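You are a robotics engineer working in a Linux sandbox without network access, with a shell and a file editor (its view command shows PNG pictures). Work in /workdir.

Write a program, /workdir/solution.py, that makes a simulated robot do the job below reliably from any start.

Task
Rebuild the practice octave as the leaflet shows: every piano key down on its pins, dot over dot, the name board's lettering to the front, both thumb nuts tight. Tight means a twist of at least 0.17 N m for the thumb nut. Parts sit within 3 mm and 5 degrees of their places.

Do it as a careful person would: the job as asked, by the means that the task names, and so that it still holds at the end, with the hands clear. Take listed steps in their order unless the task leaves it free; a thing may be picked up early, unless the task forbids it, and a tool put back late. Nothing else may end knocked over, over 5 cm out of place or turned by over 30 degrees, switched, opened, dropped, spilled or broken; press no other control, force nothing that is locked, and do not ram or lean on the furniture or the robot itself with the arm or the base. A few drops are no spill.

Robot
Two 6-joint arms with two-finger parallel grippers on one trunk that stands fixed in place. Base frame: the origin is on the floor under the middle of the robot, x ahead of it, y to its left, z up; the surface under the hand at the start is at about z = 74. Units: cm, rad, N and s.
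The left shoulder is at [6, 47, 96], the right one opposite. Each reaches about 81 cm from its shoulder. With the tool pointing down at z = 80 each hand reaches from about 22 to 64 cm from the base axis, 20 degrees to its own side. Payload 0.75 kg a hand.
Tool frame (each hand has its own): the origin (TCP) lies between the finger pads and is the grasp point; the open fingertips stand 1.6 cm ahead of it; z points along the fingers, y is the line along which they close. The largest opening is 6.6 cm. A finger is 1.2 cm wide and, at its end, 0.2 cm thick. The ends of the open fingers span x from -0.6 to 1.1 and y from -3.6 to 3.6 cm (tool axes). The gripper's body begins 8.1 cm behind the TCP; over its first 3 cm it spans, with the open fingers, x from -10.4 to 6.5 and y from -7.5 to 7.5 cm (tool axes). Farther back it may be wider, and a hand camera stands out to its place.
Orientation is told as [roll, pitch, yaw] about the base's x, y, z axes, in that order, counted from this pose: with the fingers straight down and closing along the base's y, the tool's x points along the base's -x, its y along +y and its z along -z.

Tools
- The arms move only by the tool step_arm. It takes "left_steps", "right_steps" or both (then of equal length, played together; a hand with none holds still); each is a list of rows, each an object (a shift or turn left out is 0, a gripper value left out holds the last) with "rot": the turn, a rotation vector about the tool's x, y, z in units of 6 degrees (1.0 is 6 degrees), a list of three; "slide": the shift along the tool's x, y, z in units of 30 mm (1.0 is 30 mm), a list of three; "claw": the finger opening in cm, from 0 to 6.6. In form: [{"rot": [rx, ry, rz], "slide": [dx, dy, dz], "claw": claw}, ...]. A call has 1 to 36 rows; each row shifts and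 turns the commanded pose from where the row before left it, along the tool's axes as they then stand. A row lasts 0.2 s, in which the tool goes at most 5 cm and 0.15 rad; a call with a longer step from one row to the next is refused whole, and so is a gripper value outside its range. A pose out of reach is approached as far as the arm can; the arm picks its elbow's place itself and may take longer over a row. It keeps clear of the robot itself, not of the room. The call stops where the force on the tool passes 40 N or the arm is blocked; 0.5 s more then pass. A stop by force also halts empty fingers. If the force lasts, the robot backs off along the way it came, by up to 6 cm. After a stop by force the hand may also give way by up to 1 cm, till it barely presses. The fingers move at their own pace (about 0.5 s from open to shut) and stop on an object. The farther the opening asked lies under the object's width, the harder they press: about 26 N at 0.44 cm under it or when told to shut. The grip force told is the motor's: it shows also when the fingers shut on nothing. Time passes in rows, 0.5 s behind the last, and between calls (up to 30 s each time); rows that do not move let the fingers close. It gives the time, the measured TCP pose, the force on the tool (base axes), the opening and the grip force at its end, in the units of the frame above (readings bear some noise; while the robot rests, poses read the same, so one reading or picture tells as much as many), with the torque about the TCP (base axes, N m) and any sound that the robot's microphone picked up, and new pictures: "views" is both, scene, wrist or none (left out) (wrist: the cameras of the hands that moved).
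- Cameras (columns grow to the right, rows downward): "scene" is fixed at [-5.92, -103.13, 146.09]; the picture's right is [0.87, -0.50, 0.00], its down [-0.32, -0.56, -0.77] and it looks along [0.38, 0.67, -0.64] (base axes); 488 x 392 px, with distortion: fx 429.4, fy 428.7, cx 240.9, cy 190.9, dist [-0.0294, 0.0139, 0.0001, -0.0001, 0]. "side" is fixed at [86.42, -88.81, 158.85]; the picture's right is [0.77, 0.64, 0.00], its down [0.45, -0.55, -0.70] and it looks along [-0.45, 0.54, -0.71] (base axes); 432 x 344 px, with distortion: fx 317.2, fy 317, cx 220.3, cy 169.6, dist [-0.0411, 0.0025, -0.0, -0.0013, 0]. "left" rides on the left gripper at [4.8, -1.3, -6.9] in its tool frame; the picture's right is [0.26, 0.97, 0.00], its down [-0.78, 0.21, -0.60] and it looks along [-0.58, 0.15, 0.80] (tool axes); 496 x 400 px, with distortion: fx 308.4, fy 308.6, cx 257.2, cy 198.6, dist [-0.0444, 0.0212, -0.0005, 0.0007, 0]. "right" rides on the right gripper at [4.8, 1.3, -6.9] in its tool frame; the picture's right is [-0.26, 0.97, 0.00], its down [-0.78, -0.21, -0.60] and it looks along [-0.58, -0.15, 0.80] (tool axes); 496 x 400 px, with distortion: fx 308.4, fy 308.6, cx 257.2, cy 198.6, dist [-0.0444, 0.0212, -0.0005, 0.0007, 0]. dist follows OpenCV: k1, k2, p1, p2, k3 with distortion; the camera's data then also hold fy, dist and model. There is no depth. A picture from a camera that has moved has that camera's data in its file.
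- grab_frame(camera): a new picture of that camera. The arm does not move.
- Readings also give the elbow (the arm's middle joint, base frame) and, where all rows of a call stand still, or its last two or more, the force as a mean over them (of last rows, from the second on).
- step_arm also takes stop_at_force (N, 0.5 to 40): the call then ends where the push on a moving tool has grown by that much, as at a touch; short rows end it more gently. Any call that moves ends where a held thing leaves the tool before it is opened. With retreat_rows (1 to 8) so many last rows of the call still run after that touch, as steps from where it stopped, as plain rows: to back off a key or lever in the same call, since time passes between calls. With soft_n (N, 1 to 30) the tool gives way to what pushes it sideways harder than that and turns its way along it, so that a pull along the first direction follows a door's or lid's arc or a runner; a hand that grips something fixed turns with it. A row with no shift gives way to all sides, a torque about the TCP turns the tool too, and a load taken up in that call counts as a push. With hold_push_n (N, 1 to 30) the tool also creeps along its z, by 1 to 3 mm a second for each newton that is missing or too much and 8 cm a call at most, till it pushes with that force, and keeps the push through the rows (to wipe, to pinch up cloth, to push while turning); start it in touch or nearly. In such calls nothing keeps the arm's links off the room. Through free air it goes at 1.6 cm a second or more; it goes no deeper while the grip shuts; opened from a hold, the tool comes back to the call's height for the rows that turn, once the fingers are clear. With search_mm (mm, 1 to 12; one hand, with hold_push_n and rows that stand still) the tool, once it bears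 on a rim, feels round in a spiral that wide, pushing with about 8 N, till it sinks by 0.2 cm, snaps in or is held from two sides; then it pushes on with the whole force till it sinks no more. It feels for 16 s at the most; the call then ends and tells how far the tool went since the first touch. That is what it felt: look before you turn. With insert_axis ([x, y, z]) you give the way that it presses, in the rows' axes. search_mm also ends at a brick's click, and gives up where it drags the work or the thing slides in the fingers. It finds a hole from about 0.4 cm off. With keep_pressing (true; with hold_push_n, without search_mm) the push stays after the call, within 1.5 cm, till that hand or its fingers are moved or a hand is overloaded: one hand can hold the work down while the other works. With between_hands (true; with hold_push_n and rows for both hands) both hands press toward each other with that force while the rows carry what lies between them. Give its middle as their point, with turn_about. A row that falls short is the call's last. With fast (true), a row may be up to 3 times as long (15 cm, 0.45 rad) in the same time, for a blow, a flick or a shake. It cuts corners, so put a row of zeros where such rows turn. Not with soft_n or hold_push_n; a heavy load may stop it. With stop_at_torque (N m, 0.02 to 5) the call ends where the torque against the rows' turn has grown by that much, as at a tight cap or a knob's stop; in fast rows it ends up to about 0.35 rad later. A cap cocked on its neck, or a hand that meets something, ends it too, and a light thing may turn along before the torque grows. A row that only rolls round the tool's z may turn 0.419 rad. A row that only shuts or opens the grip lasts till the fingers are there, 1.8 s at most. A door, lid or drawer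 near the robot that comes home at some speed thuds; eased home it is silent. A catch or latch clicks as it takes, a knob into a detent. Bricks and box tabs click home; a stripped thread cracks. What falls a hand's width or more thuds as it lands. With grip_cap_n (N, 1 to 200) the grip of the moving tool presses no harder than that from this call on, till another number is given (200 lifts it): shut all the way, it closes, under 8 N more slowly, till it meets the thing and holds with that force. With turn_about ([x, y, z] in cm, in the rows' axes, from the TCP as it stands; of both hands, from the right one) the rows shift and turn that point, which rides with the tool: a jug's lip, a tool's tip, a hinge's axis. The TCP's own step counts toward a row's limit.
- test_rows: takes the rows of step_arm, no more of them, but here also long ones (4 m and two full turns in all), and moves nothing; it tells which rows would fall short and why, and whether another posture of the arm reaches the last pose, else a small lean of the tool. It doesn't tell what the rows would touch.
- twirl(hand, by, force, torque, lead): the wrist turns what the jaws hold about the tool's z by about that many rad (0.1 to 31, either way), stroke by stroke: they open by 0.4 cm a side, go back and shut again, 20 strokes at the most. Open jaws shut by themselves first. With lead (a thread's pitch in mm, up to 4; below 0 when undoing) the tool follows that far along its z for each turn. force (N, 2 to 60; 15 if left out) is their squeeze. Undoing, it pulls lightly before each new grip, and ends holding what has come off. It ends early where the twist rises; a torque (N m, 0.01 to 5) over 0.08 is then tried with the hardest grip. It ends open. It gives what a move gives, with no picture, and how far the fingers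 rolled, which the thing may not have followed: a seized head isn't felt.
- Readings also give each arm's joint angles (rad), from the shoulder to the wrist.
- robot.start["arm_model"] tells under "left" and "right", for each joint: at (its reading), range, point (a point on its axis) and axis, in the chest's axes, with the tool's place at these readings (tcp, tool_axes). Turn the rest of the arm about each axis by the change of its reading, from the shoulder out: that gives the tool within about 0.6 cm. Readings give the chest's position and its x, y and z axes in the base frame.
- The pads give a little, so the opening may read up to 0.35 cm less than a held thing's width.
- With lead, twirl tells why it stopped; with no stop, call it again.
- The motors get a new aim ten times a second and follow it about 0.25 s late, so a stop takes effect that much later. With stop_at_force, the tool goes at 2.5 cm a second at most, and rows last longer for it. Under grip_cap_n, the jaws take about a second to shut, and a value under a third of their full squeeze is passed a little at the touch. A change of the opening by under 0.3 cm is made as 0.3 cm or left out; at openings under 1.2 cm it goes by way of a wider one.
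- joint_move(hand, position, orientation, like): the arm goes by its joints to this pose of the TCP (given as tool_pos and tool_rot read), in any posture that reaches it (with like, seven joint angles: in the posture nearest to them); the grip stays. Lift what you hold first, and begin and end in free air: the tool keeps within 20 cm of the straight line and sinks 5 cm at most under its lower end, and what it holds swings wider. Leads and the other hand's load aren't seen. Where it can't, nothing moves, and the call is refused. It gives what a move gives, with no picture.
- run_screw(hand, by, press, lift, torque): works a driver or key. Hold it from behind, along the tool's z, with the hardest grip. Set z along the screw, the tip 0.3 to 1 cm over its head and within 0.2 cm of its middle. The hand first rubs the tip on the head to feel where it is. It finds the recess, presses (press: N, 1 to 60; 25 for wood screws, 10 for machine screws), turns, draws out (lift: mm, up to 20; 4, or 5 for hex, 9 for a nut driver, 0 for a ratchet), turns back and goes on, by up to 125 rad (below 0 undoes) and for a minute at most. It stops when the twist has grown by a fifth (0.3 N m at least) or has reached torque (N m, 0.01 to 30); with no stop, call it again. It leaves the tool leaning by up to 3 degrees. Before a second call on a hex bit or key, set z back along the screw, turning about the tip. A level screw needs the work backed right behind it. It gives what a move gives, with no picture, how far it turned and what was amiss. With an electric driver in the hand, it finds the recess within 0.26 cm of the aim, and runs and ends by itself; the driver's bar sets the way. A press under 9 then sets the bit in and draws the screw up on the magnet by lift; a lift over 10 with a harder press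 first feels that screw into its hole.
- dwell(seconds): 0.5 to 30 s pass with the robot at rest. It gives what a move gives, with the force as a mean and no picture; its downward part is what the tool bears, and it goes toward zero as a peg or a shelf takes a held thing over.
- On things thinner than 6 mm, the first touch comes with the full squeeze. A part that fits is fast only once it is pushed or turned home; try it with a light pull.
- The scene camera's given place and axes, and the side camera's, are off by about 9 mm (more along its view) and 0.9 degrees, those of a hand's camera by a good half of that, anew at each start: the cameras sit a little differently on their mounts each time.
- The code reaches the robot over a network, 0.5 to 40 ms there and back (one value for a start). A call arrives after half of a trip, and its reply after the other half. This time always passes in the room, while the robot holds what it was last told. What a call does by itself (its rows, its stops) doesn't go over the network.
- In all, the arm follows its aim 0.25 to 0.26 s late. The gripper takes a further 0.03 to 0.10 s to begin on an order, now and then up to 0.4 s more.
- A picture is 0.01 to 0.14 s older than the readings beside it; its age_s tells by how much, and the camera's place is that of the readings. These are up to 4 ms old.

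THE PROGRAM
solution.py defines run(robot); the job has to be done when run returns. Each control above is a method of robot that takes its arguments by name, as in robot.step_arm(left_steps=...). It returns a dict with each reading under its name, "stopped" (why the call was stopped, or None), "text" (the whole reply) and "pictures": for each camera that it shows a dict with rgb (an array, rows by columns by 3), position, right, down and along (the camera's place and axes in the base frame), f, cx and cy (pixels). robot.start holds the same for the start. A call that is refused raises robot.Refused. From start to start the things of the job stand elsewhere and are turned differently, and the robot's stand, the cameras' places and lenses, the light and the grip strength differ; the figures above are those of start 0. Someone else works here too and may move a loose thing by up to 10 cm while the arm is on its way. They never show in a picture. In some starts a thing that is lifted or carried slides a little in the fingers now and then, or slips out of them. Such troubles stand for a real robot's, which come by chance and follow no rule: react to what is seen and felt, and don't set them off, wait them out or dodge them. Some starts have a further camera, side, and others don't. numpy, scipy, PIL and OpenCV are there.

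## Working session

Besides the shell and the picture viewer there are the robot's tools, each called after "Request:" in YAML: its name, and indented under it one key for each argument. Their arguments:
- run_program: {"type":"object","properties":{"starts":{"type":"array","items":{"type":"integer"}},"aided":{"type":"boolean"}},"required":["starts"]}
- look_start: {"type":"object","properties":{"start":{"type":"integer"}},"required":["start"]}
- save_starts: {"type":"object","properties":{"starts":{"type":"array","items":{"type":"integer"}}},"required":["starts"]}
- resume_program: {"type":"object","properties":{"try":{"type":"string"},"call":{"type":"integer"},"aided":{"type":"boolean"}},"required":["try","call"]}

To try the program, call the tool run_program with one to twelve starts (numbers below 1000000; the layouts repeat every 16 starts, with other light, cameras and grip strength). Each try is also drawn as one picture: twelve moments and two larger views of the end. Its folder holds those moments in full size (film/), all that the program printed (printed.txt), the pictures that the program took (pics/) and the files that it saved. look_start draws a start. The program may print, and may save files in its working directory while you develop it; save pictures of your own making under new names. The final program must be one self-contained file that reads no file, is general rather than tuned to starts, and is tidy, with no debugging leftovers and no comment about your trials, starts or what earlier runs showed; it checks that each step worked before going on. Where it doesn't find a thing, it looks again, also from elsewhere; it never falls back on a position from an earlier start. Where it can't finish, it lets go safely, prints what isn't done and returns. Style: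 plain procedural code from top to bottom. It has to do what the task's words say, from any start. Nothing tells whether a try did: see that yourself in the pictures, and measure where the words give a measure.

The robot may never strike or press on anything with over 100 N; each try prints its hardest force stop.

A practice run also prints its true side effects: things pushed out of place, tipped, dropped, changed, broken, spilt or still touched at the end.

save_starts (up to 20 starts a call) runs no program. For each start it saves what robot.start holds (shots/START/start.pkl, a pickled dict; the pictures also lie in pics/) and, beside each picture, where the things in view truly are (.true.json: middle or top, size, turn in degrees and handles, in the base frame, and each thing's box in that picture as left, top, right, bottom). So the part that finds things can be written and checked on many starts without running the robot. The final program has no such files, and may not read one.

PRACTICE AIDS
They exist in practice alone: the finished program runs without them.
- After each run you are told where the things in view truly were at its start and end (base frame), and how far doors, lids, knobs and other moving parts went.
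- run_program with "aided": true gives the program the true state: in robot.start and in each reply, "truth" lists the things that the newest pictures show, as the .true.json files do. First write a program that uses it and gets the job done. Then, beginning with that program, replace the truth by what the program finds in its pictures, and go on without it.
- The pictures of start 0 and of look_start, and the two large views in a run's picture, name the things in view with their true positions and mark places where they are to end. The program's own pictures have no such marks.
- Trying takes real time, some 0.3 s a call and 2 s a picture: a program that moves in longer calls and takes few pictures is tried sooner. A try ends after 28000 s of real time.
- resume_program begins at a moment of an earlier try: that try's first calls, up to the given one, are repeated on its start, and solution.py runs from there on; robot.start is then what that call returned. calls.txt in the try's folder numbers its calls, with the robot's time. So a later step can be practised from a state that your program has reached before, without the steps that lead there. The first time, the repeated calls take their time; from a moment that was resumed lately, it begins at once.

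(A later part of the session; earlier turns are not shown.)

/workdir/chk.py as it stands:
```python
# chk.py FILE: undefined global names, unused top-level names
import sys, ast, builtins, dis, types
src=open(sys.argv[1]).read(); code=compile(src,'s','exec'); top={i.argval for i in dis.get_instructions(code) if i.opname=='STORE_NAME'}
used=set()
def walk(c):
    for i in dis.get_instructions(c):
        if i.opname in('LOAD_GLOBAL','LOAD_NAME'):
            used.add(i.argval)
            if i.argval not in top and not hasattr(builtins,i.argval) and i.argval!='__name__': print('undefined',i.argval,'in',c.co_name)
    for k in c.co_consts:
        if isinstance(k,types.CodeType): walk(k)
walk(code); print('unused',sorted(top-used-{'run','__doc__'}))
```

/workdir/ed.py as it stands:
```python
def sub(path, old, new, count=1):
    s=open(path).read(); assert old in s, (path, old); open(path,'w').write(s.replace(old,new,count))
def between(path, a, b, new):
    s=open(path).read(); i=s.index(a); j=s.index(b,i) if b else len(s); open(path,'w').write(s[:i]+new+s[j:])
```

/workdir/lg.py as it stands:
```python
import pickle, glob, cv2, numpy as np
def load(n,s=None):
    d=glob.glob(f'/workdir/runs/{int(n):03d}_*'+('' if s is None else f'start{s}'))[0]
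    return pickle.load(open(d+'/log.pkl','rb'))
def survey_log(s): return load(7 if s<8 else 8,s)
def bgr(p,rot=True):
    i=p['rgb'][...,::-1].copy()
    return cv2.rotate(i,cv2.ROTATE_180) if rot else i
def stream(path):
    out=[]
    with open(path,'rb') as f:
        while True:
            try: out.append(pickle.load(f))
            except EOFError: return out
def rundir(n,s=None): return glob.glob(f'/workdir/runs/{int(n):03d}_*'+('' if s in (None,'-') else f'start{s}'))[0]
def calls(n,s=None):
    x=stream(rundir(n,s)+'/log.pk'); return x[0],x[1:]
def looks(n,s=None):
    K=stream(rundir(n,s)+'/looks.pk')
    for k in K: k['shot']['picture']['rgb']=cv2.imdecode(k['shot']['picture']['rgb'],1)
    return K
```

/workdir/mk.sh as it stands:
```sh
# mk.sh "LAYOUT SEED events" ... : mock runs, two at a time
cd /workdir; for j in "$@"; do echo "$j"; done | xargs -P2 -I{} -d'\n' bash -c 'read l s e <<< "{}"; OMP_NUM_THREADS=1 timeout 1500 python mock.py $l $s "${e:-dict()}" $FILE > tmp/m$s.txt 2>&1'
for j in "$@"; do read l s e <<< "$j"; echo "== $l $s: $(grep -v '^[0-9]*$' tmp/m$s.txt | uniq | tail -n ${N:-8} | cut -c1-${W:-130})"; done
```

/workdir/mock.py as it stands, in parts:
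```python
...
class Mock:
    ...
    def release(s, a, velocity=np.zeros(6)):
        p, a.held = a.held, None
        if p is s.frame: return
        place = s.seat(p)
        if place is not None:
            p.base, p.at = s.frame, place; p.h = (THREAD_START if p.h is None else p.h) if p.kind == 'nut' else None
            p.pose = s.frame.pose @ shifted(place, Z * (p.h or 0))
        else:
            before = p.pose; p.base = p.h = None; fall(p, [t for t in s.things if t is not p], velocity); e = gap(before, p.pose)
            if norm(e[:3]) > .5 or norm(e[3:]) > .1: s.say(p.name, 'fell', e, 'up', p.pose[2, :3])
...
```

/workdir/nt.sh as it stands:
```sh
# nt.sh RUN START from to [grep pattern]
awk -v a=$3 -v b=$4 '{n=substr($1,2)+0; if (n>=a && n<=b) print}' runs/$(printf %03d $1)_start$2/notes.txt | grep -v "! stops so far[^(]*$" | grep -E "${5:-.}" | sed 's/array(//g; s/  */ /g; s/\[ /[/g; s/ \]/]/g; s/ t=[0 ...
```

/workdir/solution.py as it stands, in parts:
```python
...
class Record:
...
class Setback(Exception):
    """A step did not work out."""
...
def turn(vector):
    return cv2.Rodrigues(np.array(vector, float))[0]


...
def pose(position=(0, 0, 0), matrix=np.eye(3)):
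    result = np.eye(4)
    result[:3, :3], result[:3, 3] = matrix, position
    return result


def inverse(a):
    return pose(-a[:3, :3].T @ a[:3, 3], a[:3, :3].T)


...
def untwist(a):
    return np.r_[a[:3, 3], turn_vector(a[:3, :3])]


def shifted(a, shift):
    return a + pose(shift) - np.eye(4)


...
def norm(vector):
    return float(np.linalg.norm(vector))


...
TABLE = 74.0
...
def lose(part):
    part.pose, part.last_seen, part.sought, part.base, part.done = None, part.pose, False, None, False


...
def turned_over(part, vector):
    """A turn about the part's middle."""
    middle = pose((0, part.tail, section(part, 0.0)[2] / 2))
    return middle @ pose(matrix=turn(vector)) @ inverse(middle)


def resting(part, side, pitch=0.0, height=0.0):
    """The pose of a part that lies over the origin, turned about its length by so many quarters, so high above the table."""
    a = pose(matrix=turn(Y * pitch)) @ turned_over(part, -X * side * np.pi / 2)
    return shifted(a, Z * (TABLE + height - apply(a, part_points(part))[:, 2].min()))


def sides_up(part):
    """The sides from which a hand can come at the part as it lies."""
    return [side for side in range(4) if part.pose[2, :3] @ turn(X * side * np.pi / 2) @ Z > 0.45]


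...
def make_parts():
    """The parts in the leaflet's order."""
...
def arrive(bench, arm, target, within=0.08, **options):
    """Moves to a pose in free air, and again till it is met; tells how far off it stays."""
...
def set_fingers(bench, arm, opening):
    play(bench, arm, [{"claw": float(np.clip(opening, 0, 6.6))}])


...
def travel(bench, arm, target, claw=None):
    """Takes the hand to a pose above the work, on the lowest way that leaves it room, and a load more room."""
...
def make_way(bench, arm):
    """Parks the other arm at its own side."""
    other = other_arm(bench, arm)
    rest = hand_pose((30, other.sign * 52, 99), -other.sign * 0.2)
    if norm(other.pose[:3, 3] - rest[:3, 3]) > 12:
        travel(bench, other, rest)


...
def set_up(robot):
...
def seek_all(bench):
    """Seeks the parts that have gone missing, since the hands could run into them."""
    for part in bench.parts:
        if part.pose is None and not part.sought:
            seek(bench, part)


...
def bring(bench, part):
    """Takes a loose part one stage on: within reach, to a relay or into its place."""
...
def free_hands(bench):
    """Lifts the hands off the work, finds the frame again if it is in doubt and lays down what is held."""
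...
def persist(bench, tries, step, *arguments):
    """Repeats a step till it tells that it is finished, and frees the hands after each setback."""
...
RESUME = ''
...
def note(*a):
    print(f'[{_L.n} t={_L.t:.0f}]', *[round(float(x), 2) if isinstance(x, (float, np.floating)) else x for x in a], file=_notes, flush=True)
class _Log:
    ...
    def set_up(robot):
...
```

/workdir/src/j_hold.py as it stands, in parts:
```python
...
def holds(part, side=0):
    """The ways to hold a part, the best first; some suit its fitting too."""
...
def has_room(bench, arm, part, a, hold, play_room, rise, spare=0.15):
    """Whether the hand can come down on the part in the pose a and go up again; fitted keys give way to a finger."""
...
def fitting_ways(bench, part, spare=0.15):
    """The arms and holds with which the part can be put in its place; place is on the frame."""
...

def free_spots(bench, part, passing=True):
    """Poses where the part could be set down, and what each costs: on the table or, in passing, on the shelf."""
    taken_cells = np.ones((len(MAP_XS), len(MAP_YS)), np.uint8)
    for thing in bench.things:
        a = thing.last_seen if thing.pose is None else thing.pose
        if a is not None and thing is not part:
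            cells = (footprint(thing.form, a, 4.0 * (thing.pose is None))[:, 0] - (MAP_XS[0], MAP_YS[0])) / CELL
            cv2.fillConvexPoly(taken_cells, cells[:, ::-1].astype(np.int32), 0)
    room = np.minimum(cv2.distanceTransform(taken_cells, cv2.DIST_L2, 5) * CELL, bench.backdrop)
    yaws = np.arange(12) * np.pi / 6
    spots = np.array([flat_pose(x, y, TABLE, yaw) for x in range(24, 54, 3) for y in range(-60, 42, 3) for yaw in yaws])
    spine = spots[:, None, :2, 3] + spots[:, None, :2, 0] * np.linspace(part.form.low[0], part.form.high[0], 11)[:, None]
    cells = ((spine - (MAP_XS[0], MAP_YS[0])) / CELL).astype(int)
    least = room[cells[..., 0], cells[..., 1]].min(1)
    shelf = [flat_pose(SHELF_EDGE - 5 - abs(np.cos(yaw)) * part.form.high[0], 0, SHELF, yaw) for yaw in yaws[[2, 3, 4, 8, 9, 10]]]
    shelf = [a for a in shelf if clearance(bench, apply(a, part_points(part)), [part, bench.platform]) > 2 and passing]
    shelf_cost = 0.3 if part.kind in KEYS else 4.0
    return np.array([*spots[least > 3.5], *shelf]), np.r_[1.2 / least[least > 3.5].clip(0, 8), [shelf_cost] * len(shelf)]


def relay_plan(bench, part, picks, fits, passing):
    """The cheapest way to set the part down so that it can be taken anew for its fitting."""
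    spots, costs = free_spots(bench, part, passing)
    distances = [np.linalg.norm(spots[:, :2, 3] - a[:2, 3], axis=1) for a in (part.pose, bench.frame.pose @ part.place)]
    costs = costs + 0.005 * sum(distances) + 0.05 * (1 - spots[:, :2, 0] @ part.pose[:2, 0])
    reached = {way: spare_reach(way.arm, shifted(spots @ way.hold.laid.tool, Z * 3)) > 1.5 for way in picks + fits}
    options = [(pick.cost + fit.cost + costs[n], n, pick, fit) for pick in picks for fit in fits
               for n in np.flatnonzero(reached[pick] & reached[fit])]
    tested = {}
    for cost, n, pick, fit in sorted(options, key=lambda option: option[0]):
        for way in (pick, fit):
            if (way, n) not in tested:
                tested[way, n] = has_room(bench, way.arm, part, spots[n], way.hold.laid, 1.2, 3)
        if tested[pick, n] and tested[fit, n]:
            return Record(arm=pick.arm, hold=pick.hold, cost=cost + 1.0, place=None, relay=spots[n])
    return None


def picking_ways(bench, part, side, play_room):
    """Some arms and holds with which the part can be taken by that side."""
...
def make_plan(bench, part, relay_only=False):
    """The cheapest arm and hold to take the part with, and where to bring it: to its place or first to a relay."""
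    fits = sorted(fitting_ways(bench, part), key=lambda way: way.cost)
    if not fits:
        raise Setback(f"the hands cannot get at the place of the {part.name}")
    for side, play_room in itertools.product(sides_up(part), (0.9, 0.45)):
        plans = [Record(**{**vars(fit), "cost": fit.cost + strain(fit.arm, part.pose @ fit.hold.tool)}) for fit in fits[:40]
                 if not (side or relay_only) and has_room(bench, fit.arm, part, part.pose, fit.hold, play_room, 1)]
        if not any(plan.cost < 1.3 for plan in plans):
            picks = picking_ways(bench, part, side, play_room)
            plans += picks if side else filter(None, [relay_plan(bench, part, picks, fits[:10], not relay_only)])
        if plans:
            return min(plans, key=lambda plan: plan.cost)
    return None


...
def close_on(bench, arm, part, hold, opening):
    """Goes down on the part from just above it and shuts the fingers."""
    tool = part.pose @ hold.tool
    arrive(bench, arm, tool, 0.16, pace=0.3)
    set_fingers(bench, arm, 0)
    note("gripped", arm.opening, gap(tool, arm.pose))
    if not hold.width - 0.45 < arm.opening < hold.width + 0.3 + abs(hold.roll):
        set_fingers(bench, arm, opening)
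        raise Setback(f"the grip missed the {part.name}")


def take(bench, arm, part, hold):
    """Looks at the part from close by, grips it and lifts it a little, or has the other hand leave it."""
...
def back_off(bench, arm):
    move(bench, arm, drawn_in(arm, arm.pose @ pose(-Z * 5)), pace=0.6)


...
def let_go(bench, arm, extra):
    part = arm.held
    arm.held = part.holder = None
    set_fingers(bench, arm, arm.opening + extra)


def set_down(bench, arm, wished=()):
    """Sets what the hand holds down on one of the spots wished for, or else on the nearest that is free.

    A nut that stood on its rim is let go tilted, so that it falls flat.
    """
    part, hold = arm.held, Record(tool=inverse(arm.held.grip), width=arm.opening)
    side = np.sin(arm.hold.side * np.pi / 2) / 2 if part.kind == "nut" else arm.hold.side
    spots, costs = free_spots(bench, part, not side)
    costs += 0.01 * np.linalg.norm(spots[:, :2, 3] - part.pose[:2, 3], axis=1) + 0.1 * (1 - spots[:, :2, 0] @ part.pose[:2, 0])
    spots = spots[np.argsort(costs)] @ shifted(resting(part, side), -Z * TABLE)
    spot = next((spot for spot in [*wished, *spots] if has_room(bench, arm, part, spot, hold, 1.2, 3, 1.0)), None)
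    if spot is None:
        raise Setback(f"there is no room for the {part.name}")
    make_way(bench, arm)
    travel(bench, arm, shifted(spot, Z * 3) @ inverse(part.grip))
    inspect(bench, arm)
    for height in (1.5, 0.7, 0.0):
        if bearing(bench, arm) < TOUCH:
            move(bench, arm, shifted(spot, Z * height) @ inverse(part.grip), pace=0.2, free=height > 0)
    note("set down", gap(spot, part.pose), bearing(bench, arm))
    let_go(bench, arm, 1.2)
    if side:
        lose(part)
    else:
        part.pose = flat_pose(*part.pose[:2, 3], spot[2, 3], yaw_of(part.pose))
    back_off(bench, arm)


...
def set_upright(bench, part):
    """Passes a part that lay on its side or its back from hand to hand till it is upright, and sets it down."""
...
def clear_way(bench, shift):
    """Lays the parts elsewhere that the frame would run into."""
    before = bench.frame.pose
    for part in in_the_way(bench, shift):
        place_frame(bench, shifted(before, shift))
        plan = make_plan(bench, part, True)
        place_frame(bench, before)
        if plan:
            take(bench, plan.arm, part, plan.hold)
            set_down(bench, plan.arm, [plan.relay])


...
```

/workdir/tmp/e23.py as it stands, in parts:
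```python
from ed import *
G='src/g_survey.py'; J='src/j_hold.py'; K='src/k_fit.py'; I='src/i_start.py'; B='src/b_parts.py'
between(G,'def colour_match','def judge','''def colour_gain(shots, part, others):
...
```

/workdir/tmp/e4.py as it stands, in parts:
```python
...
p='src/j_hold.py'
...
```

```bash
cd /workdir; N=12 W=150 timeout 570 bash mk.sh "2 101 dict(fitted=16,fall={16:flat_pose(52,14,77,-1.5)@pose(matrix=turn(X*1.0))})" "2 102 dict(fitted=12,fall={12:flat_pose(35,-50,77,0.2)@pose(matrix=turn(X*1.2)),13:flat_pose(55,-50,77,0.9)@pose(matrix=turn(-X*1.2))})"
```

```text
== 2 101:    <mock 0> name board lies at [51.695 13.803 74.5  ] up [-0.  1. -0.]
Setback: the grip missed the name board.
mock: placed 16 nuts [None, None] calls 95 real 19
== 2 102:    <mock 0> black key lies at [ 35.04  -50.251  74.62 ] up [-0.  1. -0.]
   <mock 0> cheek block lies at [ 54.885 -49.951  75.184] up [-0. -1.  0.]
   <mock 92> black key fell [  0.478  -0.281 -18.693  -0.759   0.158   0.113] up [-0.  1. -0.]
Setback: the cheek block is not where it was.
   <mock 192> cheek block fell [ -2.723   4.93  -16.625  -0.776  -0.098  -0.255] up [-0. -1.  0.]
   <mock 302> hit frame 3.82 -0.2
   <mock 304> hit frame 3.42 -0.24
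   <mock 305> hit frame 2.46 -0.24
mock: placed 20 nuts [np.float64(0.0), np.float64(0.0)] calls 488 real 132
```

```bash
cd /workdir; python - <<'EOF'
from ed import *
sub('mock.py',"        if p is s.frame: return\n","        if p is s.frame or any(b.held is p for b in s.arms.values()): return\n")
EOF
./nt.sh 900 101 0 100 | head -60; ./nt.sh 900 102 60 200 | head -70
```

```text
[0] checkpoint
[38] checkpoint
[38] [[-0.034, -0.004, -0.004, -0.069, -0.001, 0.038]), [-0.015, -0.016, -0. , 0.028, -0.002, 0.01])] [26.148 -15.405]
[38] checkpoint
[38] == name board left 1.4 0 0 True
[40] sight name board left 0.38 0.01 93.0 [0.216 0.033 -0. -0. 0. -0.] [0.03 0.008 -0. -0. 0. 0.]
[42] sight name board left 0.3 0.01 174.0 [0.138 0.025 0. -0. -0. 0.] [0.019 0.003 0.001 -0. 0. 0.]
[44] gripped 0.0 [-0.024 -0.068 0.017 -0.001 -0. 0.001]
[45] SETBACK the grip missed the name board
[45] checkpoint
[46] == name board left 1.4 0 0 True
[48] sight name board left 0.28 0.01 139.0 [-0.049 -0.017 0. 0. -0. -0.001] [-0.007 -0.002 0.003 -0. 0. 0.]
[50] sight name board left 0.3 0.0 174.0 [0.079 0.008 0. 0. -0. 0.001] [0.011 -0.013 0.023 0. 0. 0.]
[52] gripped 0.0 [0.005 -0.018 0.01 -0.001 -0. -0.]
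[53] SETBACK the grip missed the name board
[53] checkpoint
[54] == name board left 1.4 0 0 True
[56] sight name board left 0.27 0.01 139.0 [-0.068 -0.025 -0. -0. -0. -0.] [-0.01 0.002 -0.003 -0. 0. 0.]
[58] sight name board left 0.29 0.01 174.0 [0.068 0.02 0. 0. 0. 0.001] [0.01 -0.003 0.005 0. 0. -0.]
[60] gripped 0.0 [-0.012 -0.034 0.01 0. -0. -0.]
[61] SETBACK the grip missed the name board
[61] checkpoint
[62] == name board left 1.4 0 0 True
[64] sight name board left 0.27 0.02 139.0 [-0.073 -0.007 0. 0. -0. 0.] [-0.01 -0.004 0.001 0. 0. 0.]
[66] sight name board left 0.29 0.02 174.0 [0.07 0.016 0. 0. -0. -0.001] [0.01 -0.001 0.004 0. 0. 0.]
[68] gripped 0.0 [-0.001 -0.052 0.022 -0.001 -0. 0.]
[69] SETBACK the grip missed the name board
[69] checkpoint
[70] == name board left 1.4 0 0 True
[72] sight name board left 0.27 0.01 139.0 [-0.072 -0.021 -0. 0. -0. 0.] [-0.011 -0.002 0.001 -0. 0. 0.]
[74] sight name board left 0.28 0.01 174.0 [0.07 0.011 -0. 0. -0. -0.001] [0.01 0.009 -0.009 -0. 0. 0.]
[76] gripped 0.0 [0.001 -0.042 0.019 -0.001 -0. 0.001]
[77] SETBACK the grip missed the name board
[77] checkpoint
[78] == name board left 1.4 0 0 True
[80] sight name board left 0.28 0.01 139.0 [-0.064 -0.008 -0. 0. -0. 0.001] [-0.009 -0.003 0. 0. -0. -0.]
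[82] sight name board left 0.29 0.0 173.0 [0.068 0.01 0. 0. 0. 0.] [0.009 -0.001 0.004 0. 0. -0.]
[84] gripped 0.0 [-0.001 -0.043 0.022 -0.001 -0.001 -0.]
[85] SETBACK the grip missed the name board
[85] checkpoint
[86] == name board left 1.4 0 0 True
[88] sight name board left 0.27 0.02 139.0 [-0.071 0. 0. 0. -0. -0.] [-0.009 -0.004 0. 0. 0. 0.]
[90] sight name board left 0.29 0.01 173.0 [0.069 -0.011 0. -0. -0. 0.] [0.009 0.002 0.006 -0. 0. 0.]
[92] gripped 0.0 [-0. -0.029 0.014 -0.001 -0. -0.]
[93] SETBACK the grip missed the name board
[95] cpu 19.09
[64] sought black key False 0.85 [35.036 -50.27 74.653 1.562 0.204 0.203]
[75] sought black key True 0.82 [35.018 -50.277 74.595 1.563 0.201 0.207]
[75] [[-0.005, -0.006, -0.005, 0.039, -0.006, -0.02]), [0.012, 0.021, 0.009, -0.043, -0.008, 0.02])] [26.16 -15.353]
[75] checkpoint
[75] == black key right 0.0 0 0 False
[77] sight black key right 0.86 0.7 123.0 [0.083 0.008 -0.043 -0.031 -0.007 -0.001] [-0.012 0.025 0.023 0.001 -0. -0.]
[79] sight black key right 0.67 0.65 163.0 [-0.005 -0.011 0.055 0.022 0.009 0.] [-0.036 0.005 0.019 -0. -0. -0.001]
[81] gripped 1.57 [-0.008 -0.006 -0.009 -0. 0. -0.]
[83] inspect 0.65 0.58 141.0 0.0 0.0 [0.001 -0.001 -0.065 -0.001 -0. -0.] [0.068 0.208 -0.017 -0.004 0.003 0.001]
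[83] meeting right 2.88 0 7.03 -0.2
[85] inspect 0.68 0.6 145.0 0.0 0.0 [0.019 -0.001 -0.033 -0.001 -0.001 -0.001] [0. 0. 0. 0. 0. 0.]
[87] offered 0.73 0.72 186.0 [0.02 -0.018 0.039 0.015 0.001 -0.004]
[89] offered 0.67 0.63 183.0 [0.024 -0.046 -0.046 -0.011 -0.002 0.003]
[91] gripped 1.15 [-0.004 -0.002 -0.003 0. 0. -0.]
[94] inspect 0.77 0.76 107.0 0.83 715.0 [-0.002 0.003 -0.008 0. 0.001 -0.] [0.033 0.044 -0.002 -0.001 0.001 -0.001]
[97] inspect 0.79 0.79 154.0 0.83 86.0 [-0.009 0.001 -0.003 0. 0.002 -0.] [-0.003 -0.004 0.028 0. 0. -0.]
[100] set down [0.025 -0.062 0.045 -0.002 -0. -0.] 0.0
[102] checkpoint
[102] == black key right 0.0 0 0 False
[105] sight black key right 0.65 0.66 141.0 [-0.041 0.021 -0. 0. -0. -0.004] [-0.071 0.005 0.017 0. 0.001 0.001]
[107] sight black key right 0.79 0.8 187.0 [-0.001 -0.012 0. 0. 0. 0.002] [-0.03 -0.007 0.023 -0. 0. -0.]
[109] gripped 1.15 [0.009 0.003 0.006 0.001 0. -0.002]
[111] inspect 0.76 0.78 138.0 0.78 61.0 [0.003 -0.01 0.006 0. -0.001 0.001] [-0.037 -0.013 0.018 0. -0. -0.]
[113] inspect 0.78 0.82 93.0 0.85 647.0 [-0.003 -0.004 0.009 0. 0. 0.] [0.019 0.009 0.036 0. 0.001 -0.001]
[115] inspect 0.78 0.83 87.0 0.85 582.0 [0.002 -0.005 -0.006 0. -0.001 0.] [0.026 0.011 0.038 0. 0.001 -0.]
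[115] hover [0.015 -0.003 3.295 0. -0. -0.] 0.0
[116] down [0.008 -0.006 2.302 -0. -0.001 -0.001] [0. 0. 0.]
[117] down [0.009 -0.001 1.252 -0.001 0. -0.001] [0. 0. 0.]
[118] inspect 0.77 0.81 82.0 0.87 574.0 [-0.006 -0.001 0.009 0.001 0.002 0.001] [0.015 0.006 0.038 -0. 0.001 -0.001]
[118] threaded [0.002 -0.004 1.258 0. 0.002 0.] [0. 0. 0.]
[122] checked 0.73 0.71 79.0 [-0.011 0.021 0.012 -0.006 0. 0.005] [0.015 0.008] [26.173 -15.36 74. -0. -0. 0.001] [0.006 0.003 0.044 0.001 0. -0.]
[122] checkpoint
[122] == cheek block left 3.15 -0.75 0 True
[125] sight cheek block left 0.84 0.77 98.0 [0.011 0.022 0. 0. 0. -0.] [0.061 -0. 0.04 -0. 0. -0.]
[127] sight cheek block left 0.84 0.79 133.0 [-0.039 0.023 0. 0. -0. 0.001] [0.071 -0.025 0.048 -0.001 -0. -0.003]
[129] gripped 2.27 [-0.007 0.002 -0.014 0. 0. 0.]
[131] inspect 0.76 0.79 126.0 0.69 36.0 [-0.018 -0.003 -0.016 -0.004 0. 0.001] [0.057 -0.003 0.026 -0. 0.001 -0.001]
[133] inspect 0.79 0.8 127.0 0.85 156.0 [-0.001 -0.003 0.004 -0.002 0.001 0.001] [-0.004 -0.032 0.017 0.001 0.001 -0.]
[136] set down [-0.02 -0.011 -0.008 0. -0. 0.] 0.0
[138] checkpoint
[138] == cheek block left 0.0 0 0 False
[140] sight cheek block left 0.84 0.76 114.0 [0.05 -0.066 0. -0. 0. -0.003] [0.064 -0.05 0.055 0.001 0. 0.001]
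[142] sight cheek block left 0.85 0.74 148.0 [0.013 0.008 0. -0. 0. 0.001] [0.045 -0.051 0.053 0. -0. -0.001]
[144] gripped 2.29 [-0.013 -0.028 0.005 0. -0.001 -0.001]
[146] inspect 0.8 0.73 149.0 0.76 45.0 [-0.007 -0.014 -0.005 0.002 0.002 0.001] [0.013 -0.004 0. 0.001 -0. 0.001]
[149] inspect 0.8 0.66 140.0 0.75 832.0 [0.029 0.003 -0.01 0.002 0.005 0.002] [0.013 0.03 0.049 0.001 -0.001 -0.]
[152] inspect 0.81 0.73 148.0 0.81 668.0 [-0.002 -0.003 0.001 0.001 0. 0.001] [-0.007 0.033 0.045 0. -0.001 0.]
[154] inspect 0.8 0.17 138.0 0.84 725.0 [0.005 -0.006 0.01 0.001 -0.004 -0.] [-0.024 0.069 0.016 0.002 0.002 0.002]
[154] hover [0.011 0.016 1.553 0.002 -0.002 -0.001] 0.0
[155] down [-0.049 -0.025 0.507 0. -0. -0.001] [0. 0. 0.]
[156] down [0.006 0.006 0.107 0. -0. 0.001] [0. 0. 0.]
[157] inspect 0.81 0.73 148.0 0.85 672.0 [-0.023 -0.005 -0.006 0.001 -0.001 0.] [-0.03 0.069 0.019 0.002 0.002 0.002]
[157] threaded [-0.013 -0.004 0.098 0. -0.001 0.001] [0. 0. 0.]
[161] checked 0.82 0.84 136.0 [0.001 -0.007 -0. -0.002 -0.001 -0.] [-0.004 0.003] [26.14 -15.351 74. -0. -0. 0.001] [0.002 0.004 0.019 0.001 0. 0.]
[161] checkpoint
[161] == cheek block right 0.0 0 0 False
[164] sight cheek block right 0.26 0.01 76.0 [0.308 -0.177 0. 0. 0. -0.009] [-0.014 0.004 0.016 0.001 0. -0.]
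[164] SETBACK the cheek block is not where it was
[164] checkpoint
[175] sought cheek block True 0.81 [54.883 -49.935 75.205 -1.468 -0.65 0.653]
[175] == cheek block right 0.0 0 0 False
[177] sight cheek block right 0.82 0.78 81.0 [0.004 -0.003 0.005 -0.002 -0.001 -0.001] [-0.012 -0.004 -0.01 -0. -0. -0.]
[179] sight cheek block right 0.83 0.78 108.0 [0.009 0.011 -0.015 -0.003 -0.003 0.] [-0.008 -0.007 0.007 0. -0. 0.]
[181] gripped 4.17 [0.008 0.023 0.001 0. -0. -0.]
[183] inspect 0.74 0.8 126.0 0.0 0.0 [-0.005 -0.011 -0.064 0. -0. -0.] [-0.005 -0.003 0.005 0. -0. -0.]
[183] meeting right 0.26 0 5.34 0.15
[185] inspect 0.76 0.81 125.0 0.82 167.0 [0. -0.001 -0.032 -0. 0. 0.] [-0.022 0.036 0.046 -0. 0. 0.]
[187] offered 0.79 0.77 72.0 [-0.073 0.028 0.068 0.001 -0. -0.001]
[189] offered 0.78 0.83 97.0 [-0.029 -0.004 0.018 0.002 0.005 -0.001]
[191] gripped 2.27 [0.002 0.007 0.004 0.001 -0. 0.]
```

```bash
cd /workdir; python - <<'EOF'
from ed import *
J='src/j_hold.py'
sub(J,'''        set_fingers(bench, arm, opening)
        raise Setback(f"the grip missed''','''        set_fingers(bench, arm, opening)
        if not part.holder:
            lose(part)
        raise Setback(f"the grip missed''')
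EOF
cat > main_drop.py <<'EOF'


def pick_any(bench, part, pitch=None):
    picks = [p for p in picking_ways(bench, part, 0, 0.9) if pitch is None or p.hold.pitch == pitch]
    if not picks: return None
    pick = min(picks, key=lambda p: p.cost)
    take(bench, pick.arm, part, pick.hold)
    return pick.arm


def topple(bench, part, roll):
    arm = pick_any(bench, part, -0.6 if part.kind == "nut" else None)
    if not arm: return True
    hold = Record(tool=inverse(part.grip), width=arm.opening)
    tilted = resting(part, roll) if part.kind != "nut" else shifted(pose(matrix=turn(hold.tool[:3, 1] * 1.2)), Z * (TABLE + 0.9))
    spots, costs = free_spots(bench, part, False)
    costs += 0.003 * np.linalg.norm(spots[:, :2, 3] - part.pose[:2, 3], axis=1)
    up = 0.2 if part.kind == "nut" else 2.0
    spot = next((s for s in spots[np.argsort(costs)] @ shifted(tilted, Z * (up - TABLE)) if has_room(bench, arm, part, s, hold, 3, 3, 1.0)), None)
    if spot is None:
        set_down(bench, arm); return True
    travel(bench, arm, shifted(spot, Z * 3) @ hold.tool)
    arrive(bench, arm, spot @ hold.tool, 0.3)
    note("DROP", part.name, spot[:3, 3])
    let_go(bench, arm, 2.5); lose(part); back_off(bench, arm)
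    return True


def flip(bench, part):
    arm = pick_any(bench, part)
    if not arm: return True
    note("FLIP", part.name)
    part.grip = part.grip @ turned_over(part, X * np.pi)
    arm.hold = min(holds(part, 2), key=lambda h: norm(untwist(part.grip @ h.tool) * [1, 1, 1, 5, 5, 5]))
    set_upright(bench, part)
    return True


def right_up(bench, part):
    part.sought = False
    seek_all(bench)
    if part.pose is None: raise Setback("not in sight")
    if 0 in sides_up(part): return True
    bring(bench, part)


def run(robot):
    bench = set_up(robot)
    if not RESUME:
        if not persist(bench, 3, survey): return
        persist(bench, 2, complete_survey)
    P = bench.parts; sign = 1 if int(bench.frame.pose[0, 3] * 100) % 2 else -1
    for k, roll in ((16, 0.5), (15, -0.5), (18, 0), (13, 0.5), (8, -0.5), (3, 0.6)):
        if P[k].pose is None: continue
        persist(bench, 2, topple, P[k], roll * sign)
        print(P[k].name, persist(bench, 4, right_up, P[k]))
    for k in (17, 15, 16):
        if P[k].pose is None: continue
        persist(bench, 1, flip, P[k])
        print(P[k].name, persist(bench, 4, right_up, P[k]))
    free_hands(bench)
    for a in bench.arms: make_way(bench, a)
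EOF
./build.sh main_drop.py; python chk.py solution.py | grep -v _L; N=22 W=150 timeout 570 bash mk.sh "2 101" "5 102"
```

```text
unused ['_os', '_refine', 'advance', 'bring_frame_near']
== 2 101:     set_down(bench, arm)
    ~~~~~~~~^^^^^^^^^^^^
  File "/workdir/solution.py", line 1826, in set_down
    raise Setback(f"there is no room for the {part.name}")
<run_path>.Setback: there is no room for the front strip
Setback: there is no room for the front strip.
front strip False
Setback: there is no room for the front strip.
thumb nut False
Setback: there is no room for the front strip.
cheek block False
Setback: there is no room for the front strip.
black key False
Setback: there is no room for the front strip.
green key False
Setback: there is no room for the front strip.
rail False
Setback: there is no room for the front strip.
front strip False
Setback: there is no room for the front strip.
name board False
mock: placed 0 nuts [None, None] calls 141 real 43
== 5 102:    <mock 49> name board fell [-0.211  0.393 -1.831 -0.677 -0.39  -0.004] up [-0.  1.  0.]
Traceback (most recent call last):
  File "/workdir/solution.py", line 2379, in run
    try: _run(_L)
         ~~~~^^^^
  File "/workdir/solution.py", line 2306, in run
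    persist(bench, 2, topple, P[k], roll * sign)
    ~~~~~~~^^^^^^^^^^^^^^^^^^^^^^^^^^^^^^^^^^^^^
  File "/workdir/solution.py", line 2245, in persist
    if step(bench, *arguments):
       ~~~~^^^^^^^^^^^^^^^^^^^
  File "/workdir/solution.py", line 2268, in topple
    costs += 0.003 * np.linalg.norm(spots[:, :2, 3] - part.pose[:2, 3], axis=1)
                                    ~~~~~^^^^^^^^^^
IndexError: too many indices for array: array is 1-dimensional, but 3 were indexed
name board True
mock: placed 0 nuts [None, None] calls 107 real 34
```

```bash
cd /workdir; ./nt.sh 900 101 38 150 | head -50;
```

```text
[38] checkpoint
[38] checkpoint
[40] sight name board left 0.79 0.54 133.0 [-0.021 0.005 0. -0. -0. 0.] [0.004 0.039 0.026 0. -0. -0.]
[42] sight name board left 0.73 0.42 166.0 [0.01 -0.004 -0. -0. 0. -0.] [-0.029 0.046 0.004 0. 0.001 0.001]
[44] gripped 0.93 [0.014 0.023 -0.013 0.001 0. 0.001]
[46] inspect 0.71 0.32 171.0 0.0 0.0 [0. -0.009 -0.008 0. -0.001 -0.] [-0.003 0.043 0.016 0. 0. 0.001]
[48] DROP name board [51.601 40.041 76.354]
[50] checkpoint
[60] sought name board True 0.83 [49.702 36.6 74.493 0.524 1.94 1.905]
[60] == name board left 0.0 0 0 False
[62] sight name board left 0.84 0.75 97.0 [0.016 0.104 0.015 0.004 -0.001 0.002] [0.029 -0.002 0.013 0. -0. 0.]
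[64] sight name board left 0.85 0.69 126.0 [0.024 0.011 0.007 0.006 -0.001 -0.] [0.011 0.001 0.007 0. 0. 0.]
[66] gripped 3.17 [0.021 -0.021 0.012 -0.001 -0.001 0.]
[68] inspect 0.84 0.66 119.0 0.0 0.0 [-0.001 -0.001 -0.07 0. -0. 0.001] [0.019 -0.006 -0.009 0. 0. 0.]
[68] meeting left -2.88 0 5.86 -0.1
[71] inspect 0.81 0.64 105.0 0.84 227.0 [-0.001 -0.001 -0.035 0. -0. 0.] [-0.039 0.008 0.004 0.001 0.001 -0.]
[73] offered 0.71 0.13 110.0 [-0.006 -0.012 0.035 -0.001 0.001 0.]
[75] offered 0.68 0.1 124.0 [-0.02 -0.011 -0.003 -0.002 0. -0.]
[77] gripped 0.91 [-0.006 -0.001 -0.003 -0. 0.001 -0.]
[80] inspect 0.71 0.0 84.0 0.83 231.0 [0. 0.004 -0.026 0.001 0.001 -0.] [-0.028 0.009 0.013 -0. 0.001 0.001]
[83] inspect 0.81 0.0 67.0 0.85 218.0 [-0. 0.003 -0.008 0. 0. -0.] [0.02 0.002 -0.004 0. -0.001 0.]
[86] set down [-0.014 0.011 0.003 0. -0. -0.] 0.0
[88] checkpoint
[99] sought name board True 0.84 [13.28 0.028 83.312 0.001 0.001 -1.57]
[99] checkpoint
[101] sight front strip left 0.85 0.59 143.0 [-0.022 0.006 -0. -0. -0. 0.] [-0.007 0.005 -0.01 -0. -0. 0.]
[103] sight front strip left 0.86 0.48 173.0 [-0.019 -0.003 -0. 0. 0. 0.] [-0.006 0.007 -0.01 0. -0. -0.]
[105] gripped 1.01 [0.008 0.035 -0.006 0. 0.001 0.]
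[107] inspect 0.71 0.38 187.0 0.0 0.0 [-0.004 0.01 0.075 0.009 0.007 0.] [0. 0. 0. 0. 0. 0.]
[109] DROP front strip [50.611 38.326 76.389]
[111] checkpoint
[121] sought front strip True 0.87 [51.972 40.652 74.565 -0.522 -1.921 1.925]
[121] == front strip left 0.0 0 0 False
[123] sight front strip left 0.83 0.68 96.0 [-0.005 0.007 -0.017 0.001 -0. 0.001] [0.005 0.005 -0.01 0. 0. 0.]
[125] sight front strip left 0.84 0.6 124.0 [0.006 0. -0.013 0.001 -0. -0.] [0.002 0.005 -0.005 -0. 0. -0.]
[127] gripped 1.97 [0.026 0.031 0.008 -0. -0. 0.]
[129] inspect 0.83 0.56 118.0 0.0 0.0 [0. 0.003 -0.066 -0. -0. -0.] [0.013 0. -0.005 -0. 0. -0.]
[129] meeting left -2.88 0 6.86 -0.1
[132] inspect 0.81 0.54 118.0 0.83 316.0 [-0. -0.001 -0.033 0. -0. 0.] [-0.018 0.003 0.005 0.001 0. -0.001]
[134] offered 0.72 0.08 154.0 [-0.224 -0.455 0.436 -0.036 0.008 0.016]
[136] offered 0.74 0.18 127.0 [-0.127 0.169 -0.191 0.004 -0.005 -0.007]
[138] gripped 1.01 [0.012 -0. -0. -0. -0. -0.]
[141] inspect 0.76 0.0 81.0 0.83 247.0 [-0. -0.001 -0.29 0.005 0.005 -0.002] [-0.053 0.015 0. 0. 0.001 0.001]
[141] SETBACK there is no room for the front strip
[141] checkpoint
[141] SETBACK there is no room for the front strip
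[141] checkpoint
[141] SETBACK there is no room for the front strip
[141] checkpoint
[141] SETBACK there is no room for the front strip
```

```bash
cd /workdir; cat > tmp/e24.py <<'EOF'
from ed import *
J='src/j_hold.py'
sub(J,'def free_spots(bench, part, passing=True):','def free_spots(bench, part, passing, breadth):')
sub(J,'''    least = room[cells[..., 0], cells[..., 1]].min(1)
''','''    free = room[cells[..., 0], cells[..., 1]].min(1).clip(0, 8) - breadth / 2
''')
sub(J,'''    return np.array([*spots[least > 3.5], *shelf]), np.r_[1.2 / least[least > 3.5].clip(0, 8), [shelf_cost] * len(shelf)]''',
'''    return np.reshape([*spots[free > 1.3], *shelf], (-1, 4, 4)), np.r_[0.1 + 1.8 / free[free > 1.3] ** 2, [shelf_cost] * len(shelf)]''')
sub(J,'''def relay_plan(bench, part, picks, fits, passing):
    """The cheapest way to set the part down so that it can be taken anew for its fitting."""
    spots, costs = free_spots(bench, part, passing)
''','''def relay_plan(bench, part, picks, passing):
    """The cheapest way to set the part down so that it can be taken anew for its fitting."""
    fits = sorted(fitting_ways(bench, part), key=lambda way: way.cost)[:10]
    spots, costs = free_spots(bench, part, passing, part.width)
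    if not len(spots):
        return None
''')
sub(J,'relay_plan(bench, part, picks, fits[:10], not relay_only)','relay_plan(bench, part, picks, not relay_only)')
between(J,'def set_down','''    if spot is None:''','''def set_down(bench, arm, plan=None):
    """Sets what the hand holds down where it can be taken well, or else on the nearest spot that is free.

    A nut that stood on its rim is let go tilted, so that it falls flat.
    """
    part, hold = arm.held, Record(tool=inverse(arm.held.grip), width=arm.opening)
    side = np.sin(arm.hold.side * np.pi / 2) / 2 if part.kind == "nut" else arm.hold.side
    if not (plan or side):
        plan = relay_plan(bench, part, [Record(arm=arm, hold=Record(laid=hold), cost=0)], True)
    spots, costs = free_spots(bench, part, not side, arm.opening)
    costs += 0.01 * np.linalg.norm(spots[:, :2, 3] - part.pose[:2, 3], axis=1) + 0.1 * (1 - spots[:, :2, 0] @ part.pose[:2, 0])
    spots = [plan.relay] * bool(plan) if plan else []
''')
sub(J,'''    spots = [plan.relay] * bool(plan) if plan else []
''','''    spots = [*([plan.relay] if plan else []), *spots[np.argsort(costs)] @ shifted(resting(part, side), -Z * TABLE)]
    spot = next((spot for spot in spots if has_room(bench, arm, part, spot, hold, 1.2, 3, 1.0)), None)
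''')
sub(J,'set_down(bench, plan.arm, [plan.relay])','set_down(bench, plan.arm, plan)')
sub('src/k_fit.py','set_down(bench, plan.arm, [plan.relay])','set_down(bench, plan.arm, plan)')
sub('main_drop.py','free_spots(bench, part, False)','free_spots(bench, part, False, 5)')
EOF
python - < tmp/e24.py; python - <<'EOF'
from dev import *
for p in make_parts()[::4]: print(p.name, untwist(shifted(resting(p,0),-Z*TABLE)))
EOF
./build.sh main_drop.py; python chk.py solution.py | grep -v _L; N=22 W=150 timeout 570 bash mk.sh "2 101" "5 102"
```

```text
red key [0. 0. 0. 0. 0. 0.]
teal key [0. 0. 0. 0. 0. 0.]
black key [0. 0. 0. 0. 0. 0.]
black key [0. 0. 0. 0. 0. 0.]
name board [0. 0. 0. 0. 0. 0.]
unused ['_os', '_refine', 'advance', 'bring_frame_near']
== 2 101:    <mock 285> green key fell [ 0.014 -0.595 -1.845  0.622  0.     0.001] up [ 0. -1. -0.]
Traceback (most recent call last):
  File "/workdir/solution.py", line 2384, in run
    try: _run(_L)
         ~~~~^^^^
  File "/workdir/solution.py", line 2317, in run
    free_hands(bench)
    ~~~~~~~~~~^^^^^^^
  File "/workdir/solution.py", line 2239, in free_hands
    set_down(bench, arm)
    ~~~~~~~~^^^^^^^^^^^^
  File "/workdir/solution.py", line 1831, in set_down
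    raise Setback(f"there is no room for the {part.name}")
<run_path>.Setback: there is no room for the rail
green key True
Setback: there is no room for the rail.
rail False
Setback: there is no room for the rail.
front strip False
Setback: there is no room for the rail.
name board False
mock: placed 0 nuts [None, None] calls 354 real 96
== 5 102: Traceback (most recent call last):
  File "/workdir/solution.py", line 2384, in run
    try: _run(_L)
         ~~~~^^^^
  File "/workdir/solution.py", line 2317, in run
    free_hands(bench)
    ~~~~~~~~~~^^^^^^^
  File "/workdir/solution.py", line 2239, in free_hands
    set_down(bench, arm)
    ~~~~~~~~^^^^^^^^^^^^
  File "/workdir/solution.py", line 1831, in set_down
    raise Setback(f"there is no room for the {part.name}")
<run_path>.Setback: there is no room for the rail
green key True
Setback: the grip missed the rail.
Setback: there is no room for the rail.
rail False
Setback: there is no room for the rail.
front strip False
Setback: there is no room for the rail.
name board False
mock: placed 0 nuts [None, None] calls 224 real 67
```

```bash
cd /workdir; cat tmp/m101.txt | grep -v "^ *[~F]" | cut -c1-150 | head -20; ./nt.sh 900 101 320 360 | head -30; ./nt.sh 900 102 185 230 | head -30
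```

```text
   <mock 49> name board fell [ 0.073  0.346 -1.866 -0.681  0.393 -0.004] up [-0. -1. -0.]
name board True
   <mock 109> front strip fell [-0.246 -0.41  -1.795  0.683 -0.396 -0.   ] up [-0.  1.  0.]
front strip True
thumb nut True
   <mock 184> cheek block fell [ 0.007 -0.857 -1.643  0.787 -0.002 -0.001] up [-0. -1. -0.]
cheek block True
   <mock 234> black key fell [ 0.003 -0.454 -1.845  0.794 -0.001 -0.002] up [-0.  1. -0.]
black key True
   <mock 285> green key fell [ 0.014 -0.595 -1.845  0.622  0.     0.001] up [ 0. -1. -0.]
Traceback (most recent call last):
<run_path>.Setback: there is no room for the rail
green key True
Setback: there is no room for the rail.
Setback: there is no room for the rail.
Setback: there is no room for the rail.
[321] set down [-0.002 0.011 -0.003 0. -0. 0.001] 0.0
[323] checkpoint
[323] checkpoint
[325] sight rail right 0.86 0.78 159.0 [0.016 -0.007 -0. -0. 0. 0.] [-0.025 0.024 -0.019 0.001 0.001 0.001]
[327] sight rail right 0.84 0.75 203.0 [0.063 0.004 -0. -0. -0. -0.001] [-0.063 0.026 -0.074 0.001 0.004 0.003]
[329] gripped 1.65 [-0.013 0.017 -0.011 0. 0. 0.001]
[331] inspect 0.58 0.56 198.0 0.0 0.0 [0.002 -0.027 -0.002 -0.006 -0.002 -0.] [0.108 0.004 0.011 -0. -0.003 0.]
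[331] FLIP rail
[331] meeting right -0.26 1 -4.2 -0.3
[333] inspect 0.68 0.38 144.0 0.85 143.0 [-0.002 -0.015 -0.19 -0. -0.003 -0.001] [0.006 0.007 -0.023 -0. 0. 0.002]
[335] offered 0.68 0.32 86.0 [-0.136 0.088 0.139 0.012 0.003 -0.008]
[337] offered 0.67 0.19 106.0 [-0.15 0.13 0.099 0.026 -0.001 -0.005]
[339] gripped 0.97 [-0.003 -0.004 -0.005 0. 0. 0.]
[342] inspect 0.57 0.15 91.0 0.82 481.0 [-0.001 0.058 -0.102 0.004 -0.003 -0.004] [0.027 0.005 -0.037 -0. 0.001 -0.]
[342] meeting left 3.14 0 0.3 0
[345] inspect 0.66 0.11 114.0 0.84 515.0 [-0. 0.055 -0.034 0.008 -0.002 -0.004] [0.025 0.017 -0.006 0.001 -0.001 -0.001]
[347] offered 0.78 0.28 155.0 [-0.205 -0.14 -0.177 0.006 0.01 -0.005]
[349] offered 0.78 0.23 193.0 [-0.022 0.048 0.017 0.037 -0.002 -0.]
[351] gripped 1.65 [-0.003 -0.001 0.001 -0. -0. 0.]
[354] inspect 0.65 0.2 186.0 0.0 0.0 [-0. 0.001 0.048 -0.002 0.004 -0.001] [-0.014 0.035 0.038 0.002 -0. 0.]
[354] SETBACK there is no room for the rail
[354] checkpoint
[354] SETBACK there is no room for the rail
[354] checkpoint
[354] SETBACK there is no room for the rail
[354] checkpoint
[354] SETBACK there is no room for the rail
[354] checkpoint
[354] SETBACK there is no room for the rail
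[354] checkpoint
[186] gripped 1.57 [0.003 0. 0.017 0. -0.001 -0.]
[188] inspect 0.52 0.6 173.0 0.0 0.0 [-0.002 0.003 -0.093 0.004 -0. 0.001] [-0.015 -0.013 0.01 0.001 0.001 -0.]
[188] meeting left 0.26 0 -1.7 0
[190] inspect 0.61 0.49 102.0 0.84 371.0 [-0.051 0.015 -0.04 -0.002 -0.002 0.002] [0.007 -0.016 0.029 0. 0. -0.001]
[192] offered 0.8 0.82 197.0 [-0.163 -0.178 0.242 -0.031 0.001 0.006]
[194] offered 0.83 0.78 269.0 [0.044 0.177 -0.148 0.028 0.001 -0.006]
[196] gripped 1.17 [-0.005 -0.001 -0.006 0. 0. -0.]
[199] inspect 0.76 0.7 194.0 0.83 158.0 [0.012 0.005 -0.015 0.001 0.002 -0.] [0.002 0.012 -0.003 0. 0. -0.001]
[202] inspect 0.79 0.7 198.0 0.82 104.0 [0.004 0.002 -0.001 -0. -0.001 0.] [0.01 0.003 -0.004 0.001 -0.001 -0.002]
[205] set down [0.038 0.017 0.032 0.001 -0. 0.] 0.0
[207] checkpoint
[207] checkpoint
[209] sight rail right 0.85 0.79 153.0 [0.024 -0.025 -0. -0. -0. 0.] [-0.019 -0.004 -0.058 0.001 -0.001 -0.001]
[211] sight rail right 0.7 0.7 197.0 [-0.014 0.052 -0. -0. -0. -0.001] [-0.041 0.008 -0.118 0.003 0.002 0.002]
[213] gripped 1.67 [0.003 -0.056 0.003 0. 0. -0.]
[215] inspect 0.59 0.57 189.0 0.0 0.0 [0. -0.017 0.052 -0.002 0.003 -0.001] [-0.018 -0.036 -0.026 -0. -0. -0.001]
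[215] FLIP rail
[215] meeting right -0.26 1 -4.2 -0.3
[217] inspect 0.68 0.42 125.0 0.85 135.0 [-0.001 -0.001 -0.15 0.001 -0.001 -0.001] [-0.001 0.031 -0.006 0.001 0.001 0.]
[219] offered 0.61 0.29 84.0 [-0.281 0.382 0.356 0.036 0.009 -0.02]
[221] offered 0.54 0.12 95.0 [-0.299 0.27 0.316 0.064 0.004 -0.013]
[223] gripped 0.0 [0.005 -0. 0.002 -0. 0. -0.]
[224] SETBACK the grip missed the rail
[224] checkpoint
[224] SETBACK there is no room for the rail
[224] checkpoint
[224] SETBACK there is no room for the rail
[224] checkpoint
[224] SETBACK there is no room for the rail
[224] checkpoint
```

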